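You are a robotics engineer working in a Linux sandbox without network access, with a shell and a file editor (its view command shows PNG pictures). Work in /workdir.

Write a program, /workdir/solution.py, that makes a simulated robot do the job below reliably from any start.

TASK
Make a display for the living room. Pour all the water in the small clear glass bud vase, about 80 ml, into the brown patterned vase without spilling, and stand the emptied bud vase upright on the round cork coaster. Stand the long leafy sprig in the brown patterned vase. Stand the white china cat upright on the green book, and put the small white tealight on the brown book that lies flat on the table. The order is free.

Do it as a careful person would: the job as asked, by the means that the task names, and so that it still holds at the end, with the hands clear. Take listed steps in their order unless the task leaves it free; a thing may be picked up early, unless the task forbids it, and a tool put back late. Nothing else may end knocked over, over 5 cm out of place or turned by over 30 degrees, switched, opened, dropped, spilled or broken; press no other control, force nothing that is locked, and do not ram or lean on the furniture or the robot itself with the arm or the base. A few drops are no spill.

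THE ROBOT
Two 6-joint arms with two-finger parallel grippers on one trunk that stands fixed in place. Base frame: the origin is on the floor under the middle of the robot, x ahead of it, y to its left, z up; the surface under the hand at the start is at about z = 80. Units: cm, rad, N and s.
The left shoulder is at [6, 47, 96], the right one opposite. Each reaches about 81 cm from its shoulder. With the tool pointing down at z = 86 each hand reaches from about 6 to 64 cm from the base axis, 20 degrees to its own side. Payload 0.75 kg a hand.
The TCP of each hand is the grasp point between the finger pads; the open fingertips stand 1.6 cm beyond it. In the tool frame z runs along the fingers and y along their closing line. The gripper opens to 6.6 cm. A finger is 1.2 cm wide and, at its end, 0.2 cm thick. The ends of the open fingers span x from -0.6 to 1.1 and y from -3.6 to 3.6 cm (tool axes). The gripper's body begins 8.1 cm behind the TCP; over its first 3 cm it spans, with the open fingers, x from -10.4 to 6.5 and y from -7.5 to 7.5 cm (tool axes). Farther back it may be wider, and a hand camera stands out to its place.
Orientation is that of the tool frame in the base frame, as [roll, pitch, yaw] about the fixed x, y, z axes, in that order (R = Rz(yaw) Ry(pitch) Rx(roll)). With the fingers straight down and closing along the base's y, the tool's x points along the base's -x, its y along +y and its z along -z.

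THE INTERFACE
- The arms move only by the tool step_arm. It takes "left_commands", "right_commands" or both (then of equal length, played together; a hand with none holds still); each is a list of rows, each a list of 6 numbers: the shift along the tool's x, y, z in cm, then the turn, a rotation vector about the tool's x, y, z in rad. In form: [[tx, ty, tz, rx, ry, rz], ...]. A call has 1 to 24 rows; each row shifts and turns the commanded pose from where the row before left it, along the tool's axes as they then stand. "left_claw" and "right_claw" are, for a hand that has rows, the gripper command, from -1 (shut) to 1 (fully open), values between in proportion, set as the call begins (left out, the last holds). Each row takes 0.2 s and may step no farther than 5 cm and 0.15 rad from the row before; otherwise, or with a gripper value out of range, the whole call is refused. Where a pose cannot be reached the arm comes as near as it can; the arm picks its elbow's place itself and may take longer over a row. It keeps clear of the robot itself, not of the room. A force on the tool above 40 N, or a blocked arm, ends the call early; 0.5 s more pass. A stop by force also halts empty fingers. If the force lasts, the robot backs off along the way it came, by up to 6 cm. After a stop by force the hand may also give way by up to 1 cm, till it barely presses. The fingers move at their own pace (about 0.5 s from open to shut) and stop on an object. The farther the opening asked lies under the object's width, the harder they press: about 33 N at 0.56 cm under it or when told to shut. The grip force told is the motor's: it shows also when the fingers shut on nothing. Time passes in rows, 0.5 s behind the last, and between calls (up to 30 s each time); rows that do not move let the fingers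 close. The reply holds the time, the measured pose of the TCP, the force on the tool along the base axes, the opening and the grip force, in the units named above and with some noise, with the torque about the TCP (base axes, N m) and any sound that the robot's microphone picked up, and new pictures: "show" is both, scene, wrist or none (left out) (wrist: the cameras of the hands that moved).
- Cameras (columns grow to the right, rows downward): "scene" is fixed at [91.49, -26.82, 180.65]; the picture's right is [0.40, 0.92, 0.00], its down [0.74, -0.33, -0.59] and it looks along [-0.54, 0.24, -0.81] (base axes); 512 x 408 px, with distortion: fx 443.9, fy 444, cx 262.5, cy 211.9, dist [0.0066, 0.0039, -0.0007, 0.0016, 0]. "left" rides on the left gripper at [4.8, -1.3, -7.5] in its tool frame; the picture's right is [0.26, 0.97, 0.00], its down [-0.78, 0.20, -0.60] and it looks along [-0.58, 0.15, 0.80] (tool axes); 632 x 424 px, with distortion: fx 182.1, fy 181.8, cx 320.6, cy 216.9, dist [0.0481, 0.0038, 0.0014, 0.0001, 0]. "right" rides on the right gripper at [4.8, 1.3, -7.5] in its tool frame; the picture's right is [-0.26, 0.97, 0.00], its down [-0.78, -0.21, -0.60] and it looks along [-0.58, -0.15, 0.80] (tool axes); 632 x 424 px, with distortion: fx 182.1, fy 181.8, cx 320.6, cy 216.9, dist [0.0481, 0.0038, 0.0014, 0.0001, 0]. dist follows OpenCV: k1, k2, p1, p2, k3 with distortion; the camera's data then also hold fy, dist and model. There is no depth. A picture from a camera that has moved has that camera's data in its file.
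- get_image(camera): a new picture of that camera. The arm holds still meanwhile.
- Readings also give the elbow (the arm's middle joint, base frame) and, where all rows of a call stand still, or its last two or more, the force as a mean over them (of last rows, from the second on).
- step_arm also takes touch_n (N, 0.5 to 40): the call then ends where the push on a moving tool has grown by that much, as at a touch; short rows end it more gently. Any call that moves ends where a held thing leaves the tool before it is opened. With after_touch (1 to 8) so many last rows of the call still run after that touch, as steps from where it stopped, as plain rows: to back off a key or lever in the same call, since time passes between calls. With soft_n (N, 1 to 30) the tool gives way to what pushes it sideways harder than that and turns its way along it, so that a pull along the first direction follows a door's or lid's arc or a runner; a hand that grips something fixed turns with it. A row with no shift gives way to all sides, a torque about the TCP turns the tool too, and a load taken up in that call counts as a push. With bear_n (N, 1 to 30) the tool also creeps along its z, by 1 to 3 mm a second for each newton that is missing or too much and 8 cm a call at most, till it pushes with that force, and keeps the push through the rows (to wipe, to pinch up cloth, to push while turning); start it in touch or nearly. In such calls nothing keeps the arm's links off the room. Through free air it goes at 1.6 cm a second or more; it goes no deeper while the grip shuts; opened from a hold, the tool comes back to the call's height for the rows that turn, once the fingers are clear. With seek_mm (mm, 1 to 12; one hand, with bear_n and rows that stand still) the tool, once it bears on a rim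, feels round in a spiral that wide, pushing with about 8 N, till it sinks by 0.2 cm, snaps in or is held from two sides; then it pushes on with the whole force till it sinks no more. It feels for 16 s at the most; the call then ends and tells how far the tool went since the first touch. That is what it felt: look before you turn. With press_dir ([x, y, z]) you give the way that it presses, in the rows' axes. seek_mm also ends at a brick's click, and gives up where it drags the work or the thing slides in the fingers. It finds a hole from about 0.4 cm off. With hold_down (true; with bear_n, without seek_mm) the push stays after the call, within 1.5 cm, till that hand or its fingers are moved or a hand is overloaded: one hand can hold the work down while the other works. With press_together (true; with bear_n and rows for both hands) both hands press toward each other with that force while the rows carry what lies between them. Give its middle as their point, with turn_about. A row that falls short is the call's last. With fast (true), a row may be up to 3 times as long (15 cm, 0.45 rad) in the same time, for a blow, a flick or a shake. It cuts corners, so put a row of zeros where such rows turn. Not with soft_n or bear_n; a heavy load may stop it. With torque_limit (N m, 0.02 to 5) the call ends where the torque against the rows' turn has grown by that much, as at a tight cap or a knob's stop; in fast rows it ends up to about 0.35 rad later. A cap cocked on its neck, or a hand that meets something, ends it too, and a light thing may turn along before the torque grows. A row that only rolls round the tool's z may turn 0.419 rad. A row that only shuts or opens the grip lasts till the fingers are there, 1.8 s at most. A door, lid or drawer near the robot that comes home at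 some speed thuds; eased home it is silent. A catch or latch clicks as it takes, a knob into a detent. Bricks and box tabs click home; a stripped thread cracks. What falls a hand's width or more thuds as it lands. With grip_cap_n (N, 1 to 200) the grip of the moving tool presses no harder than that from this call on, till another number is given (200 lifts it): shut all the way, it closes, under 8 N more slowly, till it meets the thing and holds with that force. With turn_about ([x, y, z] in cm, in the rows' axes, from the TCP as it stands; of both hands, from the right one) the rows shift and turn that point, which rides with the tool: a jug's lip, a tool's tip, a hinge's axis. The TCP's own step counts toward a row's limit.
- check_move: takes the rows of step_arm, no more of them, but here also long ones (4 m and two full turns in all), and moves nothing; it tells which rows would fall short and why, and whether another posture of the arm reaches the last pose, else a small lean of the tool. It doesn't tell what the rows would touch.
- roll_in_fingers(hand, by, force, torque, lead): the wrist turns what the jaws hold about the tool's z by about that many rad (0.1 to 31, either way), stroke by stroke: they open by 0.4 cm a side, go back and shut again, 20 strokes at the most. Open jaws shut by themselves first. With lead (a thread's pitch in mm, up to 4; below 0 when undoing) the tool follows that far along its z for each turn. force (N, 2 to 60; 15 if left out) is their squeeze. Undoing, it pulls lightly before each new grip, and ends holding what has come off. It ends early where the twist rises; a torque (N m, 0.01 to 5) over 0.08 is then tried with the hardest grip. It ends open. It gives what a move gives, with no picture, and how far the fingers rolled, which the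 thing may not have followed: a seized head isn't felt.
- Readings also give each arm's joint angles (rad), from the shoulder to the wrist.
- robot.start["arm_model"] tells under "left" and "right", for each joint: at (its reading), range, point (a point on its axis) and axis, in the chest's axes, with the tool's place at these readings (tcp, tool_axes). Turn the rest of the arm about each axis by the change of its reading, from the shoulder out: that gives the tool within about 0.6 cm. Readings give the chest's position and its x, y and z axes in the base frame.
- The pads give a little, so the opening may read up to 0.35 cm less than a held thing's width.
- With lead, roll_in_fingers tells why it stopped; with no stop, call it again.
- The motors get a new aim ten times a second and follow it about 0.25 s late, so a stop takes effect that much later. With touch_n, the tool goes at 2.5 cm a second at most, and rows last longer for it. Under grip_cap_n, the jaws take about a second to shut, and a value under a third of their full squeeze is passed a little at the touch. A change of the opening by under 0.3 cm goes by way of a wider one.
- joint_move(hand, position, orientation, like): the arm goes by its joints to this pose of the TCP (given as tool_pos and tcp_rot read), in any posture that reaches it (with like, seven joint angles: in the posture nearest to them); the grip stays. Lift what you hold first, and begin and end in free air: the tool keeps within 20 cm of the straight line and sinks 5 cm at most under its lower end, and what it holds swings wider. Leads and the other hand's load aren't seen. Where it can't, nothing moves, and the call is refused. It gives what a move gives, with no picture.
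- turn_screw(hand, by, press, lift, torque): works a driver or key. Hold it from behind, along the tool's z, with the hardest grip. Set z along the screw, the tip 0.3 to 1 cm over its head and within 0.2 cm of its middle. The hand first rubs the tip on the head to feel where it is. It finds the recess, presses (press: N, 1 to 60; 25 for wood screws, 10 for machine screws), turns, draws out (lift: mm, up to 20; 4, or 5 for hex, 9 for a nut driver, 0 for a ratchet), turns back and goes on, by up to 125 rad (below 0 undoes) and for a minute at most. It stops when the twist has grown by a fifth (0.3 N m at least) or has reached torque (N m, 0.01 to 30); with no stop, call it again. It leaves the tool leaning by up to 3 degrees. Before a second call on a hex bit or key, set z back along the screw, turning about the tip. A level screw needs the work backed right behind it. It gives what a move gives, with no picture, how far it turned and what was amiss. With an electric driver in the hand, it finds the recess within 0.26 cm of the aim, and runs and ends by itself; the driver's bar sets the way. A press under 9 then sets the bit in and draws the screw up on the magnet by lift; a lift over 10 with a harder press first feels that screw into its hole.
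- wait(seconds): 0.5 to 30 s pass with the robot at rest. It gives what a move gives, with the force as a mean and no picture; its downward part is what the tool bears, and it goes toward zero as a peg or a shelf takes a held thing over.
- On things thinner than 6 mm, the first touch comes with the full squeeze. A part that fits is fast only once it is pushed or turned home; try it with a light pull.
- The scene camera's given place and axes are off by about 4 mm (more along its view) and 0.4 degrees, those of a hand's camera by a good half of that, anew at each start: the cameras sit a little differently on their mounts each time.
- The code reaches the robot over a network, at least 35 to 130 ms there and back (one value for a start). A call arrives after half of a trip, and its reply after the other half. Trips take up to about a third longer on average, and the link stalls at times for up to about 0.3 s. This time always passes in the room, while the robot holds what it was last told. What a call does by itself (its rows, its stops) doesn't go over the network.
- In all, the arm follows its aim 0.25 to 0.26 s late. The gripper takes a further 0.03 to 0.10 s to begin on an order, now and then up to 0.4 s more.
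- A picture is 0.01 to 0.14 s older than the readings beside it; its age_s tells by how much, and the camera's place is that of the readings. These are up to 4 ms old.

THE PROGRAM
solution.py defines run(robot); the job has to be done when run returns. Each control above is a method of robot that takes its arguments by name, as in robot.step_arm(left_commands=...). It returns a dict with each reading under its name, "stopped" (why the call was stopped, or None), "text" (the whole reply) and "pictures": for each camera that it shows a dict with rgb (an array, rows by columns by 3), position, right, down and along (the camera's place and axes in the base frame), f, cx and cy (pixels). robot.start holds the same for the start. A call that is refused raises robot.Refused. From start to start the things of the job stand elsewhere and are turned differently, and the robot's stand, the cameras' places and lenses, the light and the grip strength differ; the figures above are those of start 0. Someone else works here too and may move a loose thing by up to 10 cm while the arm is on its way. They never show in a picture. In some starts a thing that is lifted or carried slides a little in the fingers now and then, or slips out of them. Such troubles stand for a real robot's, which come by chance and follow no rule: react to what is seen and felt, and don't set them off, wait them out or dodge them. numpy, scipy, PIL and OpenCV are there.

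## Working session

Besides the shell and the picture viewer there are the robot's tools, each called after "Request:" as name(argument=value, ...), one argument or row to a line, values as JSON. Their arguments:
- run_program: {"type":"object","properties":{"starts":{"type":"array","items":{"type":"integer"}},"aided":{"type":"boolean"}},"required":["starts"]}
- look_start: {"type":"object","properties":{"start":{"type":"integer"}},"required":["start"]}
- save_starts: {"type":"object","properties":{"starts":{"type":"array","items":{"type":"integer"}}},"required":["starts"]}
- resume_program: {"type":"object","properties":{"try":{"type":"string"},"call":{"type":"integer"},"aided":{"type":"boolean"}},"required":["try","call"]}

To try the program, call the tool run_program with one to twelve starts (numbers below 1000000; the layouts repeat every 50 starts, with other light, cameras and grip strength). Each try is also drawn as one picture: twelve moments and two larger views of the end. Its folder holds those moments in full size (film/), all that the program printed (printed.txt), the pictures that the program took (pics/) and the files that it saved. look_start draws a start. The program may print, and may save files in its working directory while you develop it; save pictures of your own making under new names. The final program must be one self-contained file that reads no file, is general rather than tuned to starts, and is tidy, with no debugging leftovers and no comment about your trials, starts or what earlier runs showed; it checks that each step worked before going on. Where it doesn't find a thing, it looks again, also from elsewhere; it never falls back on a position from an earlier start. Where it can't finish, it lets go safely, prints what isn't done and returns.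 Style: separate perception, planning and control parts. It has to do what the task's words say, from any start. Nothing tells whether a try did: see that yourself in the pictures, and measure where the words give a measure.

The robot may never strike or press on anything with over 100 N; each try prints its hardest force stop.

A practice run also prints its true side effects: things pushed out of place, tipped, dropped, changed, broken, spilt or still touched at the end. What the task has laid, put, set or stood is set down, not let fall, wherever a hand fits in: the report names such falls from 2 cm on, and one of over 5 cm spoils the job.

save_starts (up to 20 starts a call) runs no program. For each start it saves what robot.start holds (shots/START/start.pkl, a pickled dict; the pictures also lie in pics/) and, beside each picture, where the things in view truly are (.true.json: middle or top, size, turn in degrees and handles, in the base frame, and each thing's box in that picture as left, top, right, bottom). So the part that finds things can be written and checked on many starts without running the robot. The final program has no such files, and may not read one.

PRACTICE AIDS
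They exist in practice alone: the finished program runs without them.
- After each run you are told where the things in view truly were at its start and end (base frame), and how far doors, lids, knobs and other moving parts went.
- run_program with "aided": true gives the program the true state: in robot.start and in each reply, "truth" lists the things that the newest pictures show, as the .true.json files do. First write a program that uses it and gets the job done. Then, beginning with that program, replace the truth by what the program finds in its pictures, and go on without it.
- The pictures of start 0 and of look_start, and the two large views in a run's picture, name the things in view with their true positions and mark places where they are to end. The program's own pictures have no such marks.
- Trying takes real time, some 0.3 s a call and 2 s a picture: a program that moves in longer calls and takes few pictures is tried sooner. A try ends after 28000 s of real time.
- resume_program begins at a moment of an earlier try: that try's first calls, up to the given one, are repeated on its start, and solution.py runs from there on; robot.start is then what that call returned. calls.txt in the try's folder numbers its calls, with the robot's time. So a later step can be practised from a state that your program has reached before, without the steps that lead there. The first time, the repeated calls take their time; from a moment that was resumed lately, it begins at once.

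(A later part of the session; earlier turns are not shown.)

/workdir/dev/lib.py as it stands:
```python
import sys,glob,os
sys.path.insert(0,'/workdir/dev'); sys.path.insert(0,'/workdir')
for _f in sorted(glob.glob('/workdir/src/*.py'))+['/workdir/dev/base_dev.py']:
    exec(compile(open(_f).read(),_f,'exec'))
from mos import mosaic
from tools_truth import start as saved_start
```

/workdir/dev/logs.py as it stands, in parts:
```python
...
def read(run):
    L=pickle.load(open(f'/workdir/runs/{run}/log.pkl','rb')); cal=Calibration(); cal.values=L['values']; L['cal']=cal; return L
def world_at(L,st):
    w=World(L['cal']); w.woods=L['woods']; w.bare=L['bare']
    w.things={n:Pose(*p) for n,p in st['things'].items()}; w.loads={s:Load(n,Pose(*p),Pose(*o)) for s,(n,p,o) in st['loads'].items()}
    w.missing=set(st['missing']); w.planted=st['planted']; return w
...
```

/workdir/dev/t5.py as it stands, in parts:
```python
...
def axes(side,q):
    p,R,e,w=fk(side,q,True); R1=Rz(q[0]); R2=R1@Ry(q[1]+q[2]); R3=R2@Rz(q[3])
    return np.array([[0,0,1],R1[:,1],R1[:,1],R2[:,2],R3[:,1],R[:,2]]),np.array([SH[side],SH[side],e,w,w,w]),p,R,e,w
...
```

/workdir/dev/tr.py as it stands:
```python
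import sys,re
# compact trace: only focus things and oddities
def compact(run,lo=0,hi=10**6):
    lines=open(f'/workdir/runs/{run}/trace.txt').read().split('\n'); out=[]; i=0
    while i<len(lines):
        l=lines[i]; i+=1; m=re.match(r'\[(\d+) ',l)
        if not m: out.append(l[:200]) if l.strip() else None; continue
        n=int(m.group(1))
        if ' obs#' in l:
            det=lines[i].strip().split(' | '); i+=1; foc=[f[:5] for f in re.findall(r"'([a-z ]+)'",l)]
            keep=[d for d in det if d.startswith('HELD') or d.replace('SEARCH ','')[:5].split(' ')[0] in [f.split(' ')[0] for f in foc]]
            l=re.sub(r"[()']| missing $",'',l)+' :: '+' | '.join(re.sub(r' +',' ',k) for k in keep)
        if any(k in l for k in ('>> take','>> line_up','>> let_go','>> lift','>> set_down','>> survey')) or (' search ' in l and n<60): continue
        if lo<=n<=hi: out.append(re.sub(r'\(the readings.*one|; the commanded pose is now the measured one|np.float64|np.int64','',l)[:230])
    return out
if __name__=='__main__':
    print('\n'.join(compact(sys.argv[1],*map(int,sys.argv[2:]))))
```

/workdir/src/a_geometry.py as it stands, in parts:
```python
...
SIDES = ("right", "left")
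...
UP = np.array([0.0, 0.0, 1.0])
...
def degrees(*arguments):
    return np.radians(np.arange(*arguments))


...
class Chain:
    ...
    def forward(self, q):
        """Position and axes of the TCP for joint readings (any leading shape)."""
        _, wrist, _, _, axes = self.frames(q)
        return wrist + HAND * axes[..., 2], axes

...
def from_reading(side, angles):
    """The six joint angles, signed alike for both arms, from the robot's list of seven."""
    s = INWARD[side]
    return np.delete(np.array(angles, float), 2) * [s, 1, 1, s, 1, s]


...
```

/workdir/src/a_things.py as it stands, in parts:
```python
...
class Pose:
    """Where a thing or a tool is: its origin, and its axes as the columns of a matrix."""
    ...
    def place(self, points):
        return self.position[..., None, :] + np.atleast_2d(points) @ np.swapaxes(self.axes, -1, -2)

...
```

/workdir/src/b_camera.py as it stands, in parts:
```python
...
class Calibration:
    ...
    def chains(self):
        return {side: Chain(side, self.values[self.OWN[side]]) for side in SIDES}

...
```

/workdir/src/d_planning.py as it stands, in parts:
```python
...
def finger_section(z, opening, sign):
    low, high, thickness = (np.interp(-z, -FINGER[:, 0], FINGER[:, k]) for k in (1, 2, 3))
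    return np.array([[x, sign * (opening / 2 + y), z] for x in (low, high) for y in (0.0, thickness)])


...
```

```bash
cd /workdir/dev; export OMP_NUM_THREADS=1 OPENBLAS_NUM_THREADS=1; cat > s1.py <<'EOF'
from logs import *
import glob
for run in sorted(os.path.basename(p) for pat in sys.argv[1:] for p in glob.glob(f'/workdir/runs/{pat}_start*')):
    L=read(run); C=L['calls']
    for i,(name,k,r,_) in enumerate(C):
        for side in SIDES:
            if k.get(side+'_claw')==-1.0 and C[i-1][2][side+'_opening']<2.3:
                o=[o for o in L['obs'] if o['n']<=i][-1]; w=world_at(L,o['after'])
                if 'sprig' not in w.things: continue
                sp=w.things['sprig']; ch=L['cal'].chains[side]; out=[]
                for rr in (C[i-1][2],r):
                    q=from_reading(side,rr[side+'_joint angles']); t=Pose(*ch.forward(q))
                    tips=t.place(np.concatenate([finger_section(1.6,rr[side+'_opening'],s) for s in (-1,1)])); out.append(tips[:,2].min()-80)
                d=sp.axes[:,2]; across=np.cross(d,UP); mid=t.place([0.37,0,1.6])[0]-sp.position
                print(run,i+1,side,'open',r[side+'_opening'],'along %.1f off %.2f'%(mid@d,mid@across),'lean %.0f tip %.0f'%(np.degrees(np.arcsin(t.axes[:,2]@d)),np.degrees(np.arcsin(t.axes[2,1]))),'low',np.array(out),'F',C[i-1][2][side+'_contact_force'],'q2 %.2f'%q[2], sp.position[:2])
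EOF
python3 s1.py 012 011
```

```text
011_start0 165 right open 0.44 along 17.0 off -0.23 lean -40 tip -20 low [-0.16  0.09] F [-20.0, -14.5, 8.7] q2 0.69 [60.64 17.18]
011_start1 185 right open 0.43 along 16.9 off -0.15 lean -40 tip -11 low [-0.01  0.1 ] F [-0.1, -1.2, 6.5] q2 0.67 [60.3  12.24]
012_start0 185 right open 0.41 along 17.1 off -0.38 lean -41 tip -21 low [0.19 0.25] F [-1.3, -3.8, 8.9] q2 0.69 [60.55 16.92]
012_start10 253 left open 0.43 along 2.9 off -0.31 lean 11 tip -16 low [0.06 0.16] F [14.5, -10.9, 11.0] q2 0.69 [59.5  12.17]
012_start10 295 left open 0.42 along 2.8 off -0.07 lean 11 tip -21 low [0.1  0.18] F [-16.8, 11.3, 8.0] q2 0.85 [59.87 12.21]
012_start13 179 right open 0.47 along 17.1 off -0.15 lean -40 tip -10 low [0.08 0.03] F [-12.2, -8.8, 7.9] q2 0.76 [59.68 12.38]
012_start13 218 right open 0.47 along 17.2 off -0.39 lean -35 tip 10 low [0.21 0.13] F [-27.2, -16.6, 8.4] q2 0.59 [60.07 12.53]
012_start13 262 left open 0.47 along 2.8 off -0.06 lean 5 tip -5 low [0.03 0.11] F [13.3, -8.2, 12.7] q2 0.89 [55.6  16.58]
012_start19 236 left open 0.44 along 2.5 off -0.09 lean 10 tip -15 low [-0.02 -0.06] F [-4.8, 5.0, 11.0] q2 0.65 [59.83 12.03]
012_start2 197 left open 0.46 along 2.5 off -0.25 lean 15 tip -20 low [-0.05  0.07] F [-11.0, 7.9, 11.8] q2 0.62 [59.74  7.51]
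012_start24 201 right open 0.49 along 16.7 off -0.04 lean -51 tip -0 low [ 0.05 -0.02] F [-22.6, -10.6, 6.7] q2 0.79 [60.08  7.1 ]
012_start28 175 right open 0.45 along 16.8 off -0.02 lean -30 tip 25 low [0.1  0.25] F [-13.8, -11.4, 10.4] q2 0.68 [60.37 16.99]
012_start3 271 right open 0.46 along 16.8 off -0.10 lean -31 tip 5 low [0.08 0.1 ] F [-7.4, -4.0, 6.1] q2 0.67 [59.82  7.36]
012_start32 177 left open 0.45 along 2.5 off -0.23 lean 10 tip 15 low [-0.1  -0.04] F [-2.8, 1.8, 10.5] q2 0.84 [60.74 16.92]
012_start32 219 left open 0.43 along 2.7 off -0.34 lean 10 tip 16 low [-0.2   0.06] F [4.6, -2.7, 10.0] q2 0.82 [60.69 16.92]
012_start32 244 right open 0.44 along 17.0 off -0.17 lean -45 tip -25 low [0.08 0.18] F [-5.8, -4.4, 10.0] q2 0.77 [61.06 16.95]
012_start36 182 left open 0.0 along 2.8 off -0.04 lean 30 tip -30 low [0.06 0.02] F [-13.3, 8.8, 9.9] q2 0.65 [64.78  6.66]
012_start5 260 left open 0.43 along 2.6 off -0.18 lean 20 tip -25 low [0.09 0.18] F [15.0, -9.2, 14.4] q2 0.62 [65.7  12.19]
012_start5 318 left open 0.43 along 2.9 off -0.28 lean 20 tip -25 low [0.05 0.12] F [11.5, -4.8, 14.6] q2 0.62 [65.73 12.24]
012_start5 379 left open 0.0 along 2.7 off 0.06 lean 20 tip -25 low [-0.04  0.42] F [11.6, -4.3, 16.3] q2 0.67 [65.76 12.33]
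012_start5 397 left open 0.0 along 2.9 off -0.26 lean 15 tip 31 low [0.03 0.38] F [-11.2, 8.0, 13.5] q2 0.61 [66.42 12.38]
012_start5 451 left open 0.01 along 2.7 off -0.01 lean 20 tip -30 low [0.05 0.15] F [6.8, -2.7, 9.4] q2 0.65 [67.25 12.07]
012_start7 244 left open 0.42 along 2.5 off -0.32 lean 10 tip -21 low [-0.08  0.04] F [-15.2, 11.3, 9.0] q2 0.80 [60.12 11.91]
```

```bash
cd /workdir; python3 dev/tr.py 012_start13 170 | grep -v "^\[.*>> plant"; echo;  python3 dev/tr.py 012_start19 54 235 | cut -c1-200
```

```text
[171 347s] obs#15 sprig, shift 0.55 missing {cat} :: sprig 0.44/0.8/0.6 | cat 0.16/0.6/0.1 | SEARCH cat 0.26/0.4 at [38.83 36.34 82.4 ]
[177 352s] obs#16 sprig, shift 0.13 missing {cat} :: sprig 0.41/0.8/0.1 | cat 0.16/0.6/0.0 | SEARCH cat 0.25/0.4 at [39.29 36.28 82.4 ]
[179 357s] reach_for True opening 0.47 q [ 0.52  1.08  0.76  0.68  0.87 -1.39]
[180 359s] TROUBLE the sprig has slipped out of the fingers @ check_grip < lift < pick < take < plant
[180 359s] >> recover
[181 361s] HEARD heard: thud
[182 363s] >> review
[189 374s] obs#17  shift 0.00 missing {cat} :: cat 0.26/1.4/0.1
[192 374s] search cat False SEARCH cat 0.27/1.4 at [33.13 30.11 82.4 ]
[205 395s] search cat True SEARCH cat 0.35/4.4 at [33.2 30.1 82.4]
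[205 395s] >> pick sprig insertion stem_grasps
[212 411s] obs#20 sprig, shift 0.57 missing {cat} :: cat 0.16/0.6/0.3 | SEARCH cat 0.26/0.4 at [38.87 36.33 82.4 ] | sprig 0.46/1.1/0.6
[216 414s] obs#21 sprig, shift 0.18 missing {cat} :: cat 0.16/0.6/0.2 | SEARCH cat 0.26/0.4 at [38.83 36.34 82.4 ] | sprig 0.48/0.9/0.2
[218 419s] reach_for True opening 0.47 q [0.52 1.16 0.59 0.53 0.97 1.88]
[220 423s] STOPPED stopped in row 4 (right hand): the force on the tool passed its limit at 40 N 
[220 423s] TROUBLE the left arm was stopped: stopped in row 4 (right hand): the force on the tool passed its limit at 40 N  @ send < follow < go < watch < plant
[220 423s] >> recover
[221 426s] STOPPED stopped in row 10 (right hand): the held thing left the tool
[221 426s] HEARD heard: thud, thud stops so far: 1, the hardest at 40 N stopped in row 10 (right 
[221 426s] TROUBLE the right arm was stopped: stopped in row 10 (right hand): the held thing left the tool @ send < follow < back_off < recover
[221 426s] >> recover
[223 428s] >> review
[231 442s] obs#22  shift 14.01 missing {cat} :: cat 0.27/1.4/0.1
[234 442s] search cat False SEARCH cat 0.27/1.4 at [33.13 30.11 82.4 ]
[247 464s] search cat True SEARCH cat 0.35/4.3 at [33.19 30.13 82.4 ]
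[247 464s] >> pick sprig offer stem_end_grasps
[254 479s] obs#25 sprig, shift 0.00 :: sprig 0.44/0.7/0.0
[260 483s] obs#26 sprig, shift 0.21 :: sprig 0.44/0.6/0.2
[262 488s] reach_for True opening 0.47 q [-0.55  0.94  0.89 -0.1   1.18 -2.12]
[269 504s] obs#27 sprig, shift 1.01 missing {cat} :: HELD sprig 0.42/0.7/1.0 d=[ 0.08 0.03 -0.03] r=[-1.5 0.32 0. ] | cat 0.17/0.8/0.2 | SEARCH cat 0.26/0.3 at [42.99 34.04 80. ]
[269 504s] >> pick sprig insertion offered_stem_grasps ('right',)
[274 510s] obs#28 sprig, shift 0.58 missing {cat} :: HELD sprig 0.33/0.7/0.6 d=[-0.16 0.03 0.19] r=[ 0.83 0.67 -0. ] | cat 0.19/1.0/0.3
[278 512s] obs#29 sprig, shift 0.60 missing {cat} :: HELD sprig 0.34/0.7/0.6 d=[ 0.08 -0.17 -0.13] r=[ 0.13 -0.96 0. ] | cat 0.18/1.0/0.3
[280 516s] reach_for True opening 0.5 q [ 1.03  0.34  1.38 -0.17  0.87  0.05]
[291 538s] obs#30 sprig, vase shift 0.42 missing {cat} :: HELD sprig 0.38/1.4/0.4 d=[-0.2 0.27 -0.26] r=[ 0.16 0.48 -0. ] | vase 0.69/1.7/0.0 | cat 0.21/0.8/0.2
[296 543s] obs#31 sprig, shift 0.54 missing {cat} :: HELD sprig 0.38/1.2/0.5 d=[ 0.21 -0.49 -0.08] r=[-1.18 -0.83 -0. ] | cat 0.19/1.0/0.2
[304 564s] >> move cat
[307 564s] search cat False SEARCH cat 0.27/1.4 at [33.11 30.12 82.4 ]
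[321 586s] search cat True SEARCH cat 0.35/4.4 at [33.15 30.09 82.4 ]
[321 586s] >> pick cat to_goal cat_grasps
[326 593s] obs#34 cat, shift 0.33 :: cat 0.28/1.8/0.3 | SEARCH cat 0.28/1.8 at [33.12 30.22 82.4 ]
[330 596s] obs#35 cat, shift 0.08 :: cat 0.27/1.6/0.1 | SEARCH cat 0.26/1.6 at [33.11 30.19 82.4 ]
[332 601s] reach_for True opening 3.86 q [-0.53  0.03  2.06 -0.07  1.04 -0.06]
[337 604s] obs#36 cat, green book shift 0.22 :: HELD cat 0.32/1.4/0.2 d=[0.04 0.14 0.06] r=[0.95 0.95 0. ] | green 0.55/1.0/0.1
[345 614s] obs#37 cat, shift 0.42 :: cat 0.28/1.9/0.4 | SEARCH cat 0.28/1.9 at [32.95 30.13 82.4 ]
[347 621s] >> review
[350 621s] obs#38  shift 0.00 :: 
[350 621s] leaves 0.51
[350 621s] >> finish
[350 621s] cpu 77

[58 167s] obs#0 cat, shift 0.08 :: cat 0.39/1.7/0.1
[62 169s] obs#1 cat, shift 0.11 :: cat 0.38/1.5/0.1
[64 173s] reach_for True opening 3.86 q [-0.77  0.65  1.17  0.01  1.3   0.29]
[66 180s] STOPPED stopped in row 17 (left hand): the held thing left the tool
[66 180s] TROUBLE the left arm was stopped: stopped in row 17 (left hand): the held thing left the tool @ send < follow < go < line_up < set_down < move
[66 180s] >> recover
[69 185s] >> review
[74 190s] obs#2  shift 3.46 :: 
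[74 190s] >> move tealight
[74 190s] >> pick tealight to_goal tealight_grasps
[80 200s] obs#3 tealight, shift 0.04 :: teali 0.73/1.6/0.0
[86 204s] obs#4 tealight, shift 0.04 :: teali 0.71/1.5/0.0
[88 208s] reach_for True opening 3.65 q [ 1.13  0.9   1.04 -0.03  0.69 -0.01]
[94 219s] obs#5 tealight, brown book shift 0.27 :: HELD teali 0.45/0.7/0.3 d=[-0.13 -0.22 0.09] r=[-1.91 2.11 -0. ] | brown 0.36/0.9/0.2 | SEARCH brown b 0.27/0.8 at [ 42.48 -41.43 80. ]
[104 232s] obs#6 tealight, shift 0.39 :: teali 0.57/1.0/0.4 | SEARCH tealigh 0.57/1.0 at [ 33.73 -42.02 82.4 ]
[107 242s] >> pour
[107 242s] >> pick bud vase pour_and_place bud_grasps
[113 252s] obs#7 bud vase, shift 0.13 :: bud v 0.45/2.9/0.1
[118 256s] obs#8 bud vase, shift 0.31 :: bud v 0.45/2.6/0.3
[120 260s] reach_for True opening 1.51 q [ 0.5   0.33  2.35 -0.01 -0.83 -0.01]
[126 266s] obs#9 bud vase, vase shift 1.55 :: HELD bud v 0.28/1.1/1.6 d=[-0.7 0.39 -1.33] r=[ 3.76 3.76 -0. ] | vase 0.61/1.9/0.0
[127 270s] TROUBLE the right hand cannot go on with the bud vase as it holds it @ line_up < pour
[127 270s] >> recover
[132 275s] obs#10 bud vase, shift 2.60 :: HELD bud v 0.53/0.7/2.6 d=[ 0.14 -1.76 -1.9 ] r=[-7.17 -2.51 0. ]
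[136 277s] obs#11 bud vase, shift 0.16 :: HELD bud v 0.51/0.8/0.2 d=[0.08 0.03 0.13] r=[ 0.3 0. -0. ]
[146 289s] obs#12 bud vase, shift 0.39 :: bud v 0.40/1.7/0.4
[147 292s] >> review
[152 298s] obs#13  shift 0.00 :: 
[152 298s] >> pour
[152 298s] >> pick bud vase pour_and_place bud_grasps
[155 308s] OUT OF REACH
[155 308s] TROUBLE the right arm was stopped: out of reach @ send < follow < go < pick < take < pour
[155 308s] >> recover
[155 308s] >> review
[162 317s] obs#14  shift 0.00 :: 
[162 317s] >> pour
[162 317s] >> pick bud vase pour_and_place bud_grasps
[168 328s] obs#15 bud vase, shift 0.04 :: bud v 0.44/2.9/0.0
[173 332s] obs#16 bud vase, shift 0.18 :: bud v 0.45/2.6/0.2
[175 336s] reach_for True opening 1.49 q [ 0.5   0.32  2.37 -0.03 -0.84 -0.01]
[181 343s] obs#17 bud vase, vase shift 0.32 :: HELD bud v 0.43/1.3/0.3 d=[0.18 0.21 0.17] r=[0.95 0. 0. ] | vase 0.57/2.0/0.1
[181 343s] >> tip right ((0.9168343685841535), (-1))
[186 347s] obs#18 bud vase, vase shift 0.20 missing {coaster} :: HELD bud v 0.49/1.5/0.2 d=[-0.09 -0.18 0. ] r=[-0. 0.3 0. ] | vase 0.65/1.6/0.1 | coast 0.23/0.3/0.4 | SEARCH coaster 0.25/0.3 at [31.8
[195 368s] obs#19 bud vase, vase shift 0.77 missing {coaster} :: HELD bud v 0.43/1.2/0.8 d=[-0.72 0.27 -0.05] r=[ 0.3 3.11 -0. ] | vase 0.55/2.0/0.1 | coast 0.32/0.4/0.2
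[195 368s] water line 0.31
[196 372s] >> move bud vase
[199 372s] search coaster False SEARCH coaster 0.40/0.7 at [31.92 -7.57 80.  ]
[199 372s] no watch right
[199 372s] no watch right
[207 382s] search coaster True SEARCH coaster 0.52/2.2 at [32.33 -7.61 80.  ]
[212 390s] obs#22 bud vase, coaster shift 1.01 :: HELD bud v 0.45/1.2/1.0 d=[ 0.98 -0.23 0.11] r=[-1.55 -4.66 -0. ] | coast 0.37/0.5/0.2 | SEARCH coaster 0.38/0.5 at [31.83 -7.38 80. ]
[221 400s] obs#23 bud vase, shift 0.10 :: bud v 0.42/2.5/0.1
[223 406s] >> plant
[223 406s] >> pick sprig offer stem_end_grasps
[230 421s] obs#24 sprig, shift 0.12 :: sprig 0.40/1.0/0.1
[234 423s] obs#25 sprig, shift 0.22 :: sprig 0.41/0.8/0.2
```

```bash
cd /workdir; python3 dev/tr.py 012_start32 160 | cut -c1-200; echo;  python3 dev/tr.py 012_start3 54 265 | cut -c1-180 | grep -v ">> pick"
```

```text
[162 319s] obs#14 bud vase, shift 0.27 :: bud v 0.44/2.5/0.3
[164 324s] >> plant
[164 324s] >> pick sprig offer stem_end_grasps
[171 337s] obs#15 sprig, shift 0.09 missing {cat} :: sprig 0.38/0.8/0.1 | cat 0.12/0.3/0.4 | SEARCH cat 0.14/0.1 at [30.83 28.86 82.4 ]
[175 340s] obs#16 sprig, shift 0.18 missing {cat} :: sprig 0.39/0.9/0.2 | cat 0.12/0.3/0.2 | SEARCH cat 0.18/0.1 at [32.84 28.12 82.4 ]
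[177 344s] reach_for True opening 0.45 q [-0.54  0.98  0.84 -0.    1.05  1.14]
[183 356s] obs#17 sprig, shift 0.83 missing {cat} :: HELD sprig 0.34/1.0/0.8 d=[-0.03 -0.06 -0.11] r=[-1.34 -0.35 -0. ] | cat 0.24/0.7/0.1
[183 356s] >> pick sprig insertion offered_stem_grasps ('right',)
[183 356s] TROUBLE no grasp on the sprig is within reach @ pick < take < plant
[183 356s] >> recover
[188 364s] obs#18 sprig, shift 0.34 missing {cat} :: HELD sprig 0.40/0.8/0.3 d=[ 0.21 -0.14 0.13] r=[-0.32 0.16 -0. ] | cat 0.18/0.3/0.2
[196 374s] obs#19 sprig, shift 0.30 missing {cat} :: cat 0.19/0.2/0.1 | sprig 0.47/1.1/0.3
[197 376s] >> review
[204 386s] obs#20  shift 0.00 :: 
[204 386s] >> plant
[204 386s] >> pick sprig offer stem_end_grasps
[211 400s] obs#21 sprig, shift 0.15 :: sprig 0.39/0.8/0.2
[217 404s] obs#22 sprig, shift 0.13 :: sprig 0.38/0.9/0.1
[219 408s] reach_for True opening 0.43 q [-0.54  0.98  0.82  0.01  1.06  1.13]
[220 409s] STOPPED stopped in row 4 (left hand): the held thing left the tool
[220 409s] TROUBLE the left arm was stopped: stopped in row 4 (left hand): the held thing left the tool @ send < follow < slide < lift < pick < take < plant
[220 409s] >> recover
[223 414s] >> review
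[229 425s] obs#23  shift 0.00 :: 
[229 425s] >> plant
[229 425s] >> pick sprig insertion stem_grasps
[236 440s] obs#24 sprig, shift 0.18 :: sprig 0.45/1.1/0.2
[242 443s] obs#25 sprig, shift 0.13 :: sprig 0.40/0.9/0.1
[244 447s] reach_for True opening 0.44 q [ 0.6   1.12  0.77  0.76  0.64 -1.69]
[253 467s] obs#26 sprig, vase shift 0.73 :: HELD sprig 0.29/1.3/0.7 d=[ 0.02 -0.06 -0.24] r=[-1.15 -0.32 0. ] | vase 0.69/1.6/0.1
[257 469s] obs#27 sprig, vase shift 0.15 :: HELD sprig 0.28/1.3/0.1 d=[ 0.03 -0.05 0.04] r=[-0.16 0.16 -0. ] | vase 0.68/1.6/0.0
[264 476s] obs#28 sprig, shift 0.33 :: HELD sprig 0.28/1.0/0.3 d=[-0.07 -0.03 0.17] r=[0.19 0.48 0. ]
[271 496s] >> review
[274 496s] obs#29  shift 0.00 :: 
[274 496s] leaves 0.43
[274 496s] >> finish
[274 496s] cpu 66

[58 168s] obs#0 cat, shift 0.26 :: cat 0.40/1.7/0.3
[63 172s] obs#1 cat, shift 0.06 :: cat 0.43/1.5/0.1
[65 176s] reach_for True opening 3.85 q [-0.95  0.45  1.52 -0.01  1.16 -0.94]
[70 180s] obs#2 cat, green book shift 0.29 :: HELD cat 0.25/1.4/0.3 d=[-0.13 0.18 0.14] r=[0.95 0.65 0. ] | green 0.59/1.1/0.1
[80 192s] obs#3 cat, shift 0.19 :: cat 0.23/1.8/0.2 | SEARCH cat 0.23/1.8 at [33.29 25.3 82.4 ]
[82 198s] >> move tealight
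[89 210s] obs#4 tealight, shift 0.00 missing {cat, tealight} :: teali 0.04/1.8/1.1 | SEARCH tealigh 0.39/2.0 at [39.38 4.67 80. ] | cat 0.15/0.5/0.3 | SEARCH cat 0.15/0.5 at [33.56
[92 210s] search tealight True SEARCH tealigh 0.69/2.0 at [41.13  7.2  80.  ]
[96 214s] obs#6 tealight, shift 0.09 missing {cat} :: teali 0.64/1.6/0.1 | cat 0.13/0.7/0.5 | SEARCH cat 0.15/0.5 at [31.46 25.34 82.4 ]
[100 217s] obs#7 tealight, shift 0.08 missing {cat} :: teali 0.64/1.3/0.1 | cat 0.16/0.5/0.2 | SEARCH cat 0.16/0.5 at [33.43 25.02 82.4 ]
[102 222s] reach_for True opening 3.64 q [ 1.14  0.95  0.99 -0.63  0.87 -1.98]
[109 237s] obs#8 tealight, brown book shift 0.20 missing {cat} :: HELD teali 0.61/0.7/0.2 d=[ 0.1 0.03 -0.12] r=[-0.65 -2.11 -0. ] | brown 0.44/0.9/0.2 | cat 0.15/0.5/0.2 | SEARCH 
[119 249s] obs#9 tealight, shift 0.17 missing {cat} :: cat 0.16/0.5/0.4 | SEARCH cat 0.16/0.5 at [33.47 24.98 82.4 ] | teali 0.57/1.1/0.2 | SEARCH tealigh 0.57/1.0 at [ 33.97 -46.4
[122 258s] >> move cat
[125 258s] search cat False SEARCH cat 0.28/1.3 at [33.2  25.12 82.4 ]
[138 277s] search cat True SEARCH cat 0.34/4.2 at [33.35 25.16 82.4 ]
[143 285s] obs#12 cat, shift 0.08 :: cat 0.23/1.8/0.1 | SEARCH cat 0.23/1.8 at [33.37 25.24 82.4 ]
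[149 289s] obs#13 cat, shift 0.16 :: cat 0.25/1.7/0.2 | SEARCH cat 0.25/1.7 at [33.39 25.15 82.4 ]
[151 294s] reach_for True opening 3.85 q [-0.68  0.12  1.93 -0.01  1.09  0.1 ]
[156 297s] obs#14 cat, green book shift 0.14 :: HELD cat 0.25/1.5/0.1 d=[-0.09 0.04 0.05] r=[-0. 0.65 -0. ] | green 0.58/0.9/0.1
[165 308s] obs#15 cat, shift 0.33 :: cat 0.24/1.9/0.3 | SEARCH cat 0.24/1.9 at [33.69 25.42 82.4 ]
[167 315s] >> pour
[173 326s] obs#16 bud vase, shift 0.09 missing {cat} :: bud v 0.47/2.8/0.1 | cat 0.17/0.5/0.2 | SEARCH cat 0.17/0.5 at [33.55 25.3 82.4 ]
[179 330s] obs#17 bud vase, shift 0.06 missing {cat} :: bud v 0.46/2.5/0.1 | cat 0.16/0.5/0.2 | SEARCH cat 0.16/0.5 at [33.5 25.29 82.4 ]
[181 335s] reach_for True opening 1.62 q [ 0.48  0.36  2.28 -0.03 -0.79  0.  ]
[187 343s] obs#18 bud vase, vase shift 0.51 missing {cat} :: HELD bud v 0.47/1.4/0.5 d=[ 0.15 -0.28 0.19] r=[-2.16 0.9 0. ] | vase 0.66/1.7/0.1 | cat 0.06/0.5/0.1 | SEARCH cat 0.14
[187 343s] >> tip right ((1.1561492026456281), (-1))
[193 349s] obs#19 bud vase, vase shift 0.47 missing {cat} :: HELD bud v 0.42/1.6/0.5 d=[0.12 0.16 0.08] r=[ 0.95 -2.21 -0. ] | vase 0.66/1.6/0.1 | cat 0.06/0.5/0.2 | SEARCH cat 0.1
[202 372s] obs#20 bud vase, vase shift 0.41 missing {cat} :: HELD bud v 0.40/1.4/0.4 d=[ 0.2 -0.08 -0.17] r=[-0. 0.6 -0. ] | vase 0.66/1.6/0.0 | cat 0.06/0.5/0.2 | SEARCH cat 0.14/
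[202 372s] water line 0.27
[203 376s] >> move cat
[206 376s] search cat False SEARCH cat 0.26/1.0 at [33.61 25.34 82.4 ]
[206 376s] no watch right
[206 376s] no watch right
[214 384s] search cat True SEARCH cat 0.32/2.5 at [33.78 25.34 82.4 ]
[214 384s] no watch right
[218 388s] obs#23 cat, shift 0.22 :: cat 0.18/1.3/0.2 | SEARCH cat 0.24/0.7 at [26.89 24.31 82.4 ]
[222 391s] obs#24 cat, shift 0.25 :: cat 0.21/1.2/0.2 | SEARCH cat 0.25/0.6 at [26.71 24.77 82.4 ]
[224 396s] reach_for True opening 3.85 q [-0.67  0.13  1.93 -0.01  1.08  0.08]
[229 399s] obs#25 cat, green book shift 0.17 :: HELD cat 0.21/1.1/0.2 d=[-0.11 0.1 -0.05] r=[ 0.1 0.5 -0. ] | green 0.54/0.6/0.1
[239 411s] obs#26 cat, shift 0.13 :: cat 0.17/1.3/0.1 | SEARCH cat 0.19/0.9 at [26.91 24.2 82.4 ]
[240 414s] >> move bud vase
[245 421s] obs#27 bud vase, coaster shift 0.40 :: HELD bud v 0.40/1.1/0.4 d=[-0.29 0.06 0.26] r=[0.6 0.95 0. ] | coast 0.35/0.6/0.3 | SEARCH coaster 0.35/0.5 at [ 32. -21.6 80. ]
[254 433s] obs#28 bud vase, shift 0.13 :: bud v 0.42/2.1/0.1
[256 442s] >> plant
[263 456s] obs#29 sprig, shift 0.01 missing {cat} :: sprig 0.42/0.9/0.0 | cat 0.06/0.5/0.2 | SEARCH cat 0.14/0.4 at [30.51 24.96 82.4 ]
```

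```bash
cd /workdir; ls; ls src dev; wc -l src/*; cat dev/mk.sh
```

```text
__pycache__
dev
pics
runs
shots
solution.py
src
src_old1
src_old2
start0
tools_truth.py
view
dev:
ba.py
base_dev.py
c1.py
c10.py
c2.py
c3.py
c4.py
c5.py
c6.py
c7.py
c8.py
c9.py
cache.json
cache.py
cal5_3.pkl
cal5_9.pkl
camlib.py
cat1.py
cat2.py
catdata.pkl
data.py
devjob.py
dv.py
exp1.py
exp2.py
exp3.py
exp4.py
exp5.py
exp6.py
exp7.py
f1.py
f2.py
fake.py
fdbg.py
fr1.py
harness.py
kin.py
lib.py
logs.py
mk.sh
mkcache.py
mos.py
mv.py
p1.py
p2.py
p3.py
p4.py
p5.py
p6.py
pts0.pkl
pts2.pkl
pts3.pkl
pts5.pkl
q1.py
ref0.pkl
ref2.pkl
ref3.pkl
ref5.pkl
ref9.pkl
reg.py
reg0.pkl
reg2.pkl
reg3.pkl
reg5.pkl
regb0.pkl
regb2.pkl
regb3.pkl
regb5.pkl
s1.py
show.py
sol_exp3.py
t1.py
t2.py
t3.py
t4.py
t5.py
t6.py
t7.py
t8.py
th0.pkl
th2.pkl
th3.pkl
th5.pkl
tr.py
trb0.pkl
trb2.pkl
trb3.pkl
trb5.pkl
trb9.pkl
trk0.pkl
trk2.pkl
trk3.pkl
trk5.pkl
trk9.pkl
v1.py
v2.py
v3.py
v4.py
w1.py

src:
a_geometry.py
a_things.py
b_camera.py
c_finding.py
c_world.py
d_planning.py
d_plans.py
e_control.py
f_job.py
   164 src/a_geometry.py
   113 src/a_things.py
   277 src/b_camera.py
   302 src/c_finding.py
   173 src/c_world.py
   226 src/d_planning.py
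   305 src/d_plans.py
   162 src/e_control.py
   419 src/f_job.py
  2141 total
#!/bin/bash
cd /workdir; cat $(LC_ALL=C ls src/*.py) "$@" > solution.py; python3 -m py_compile solution.py
```

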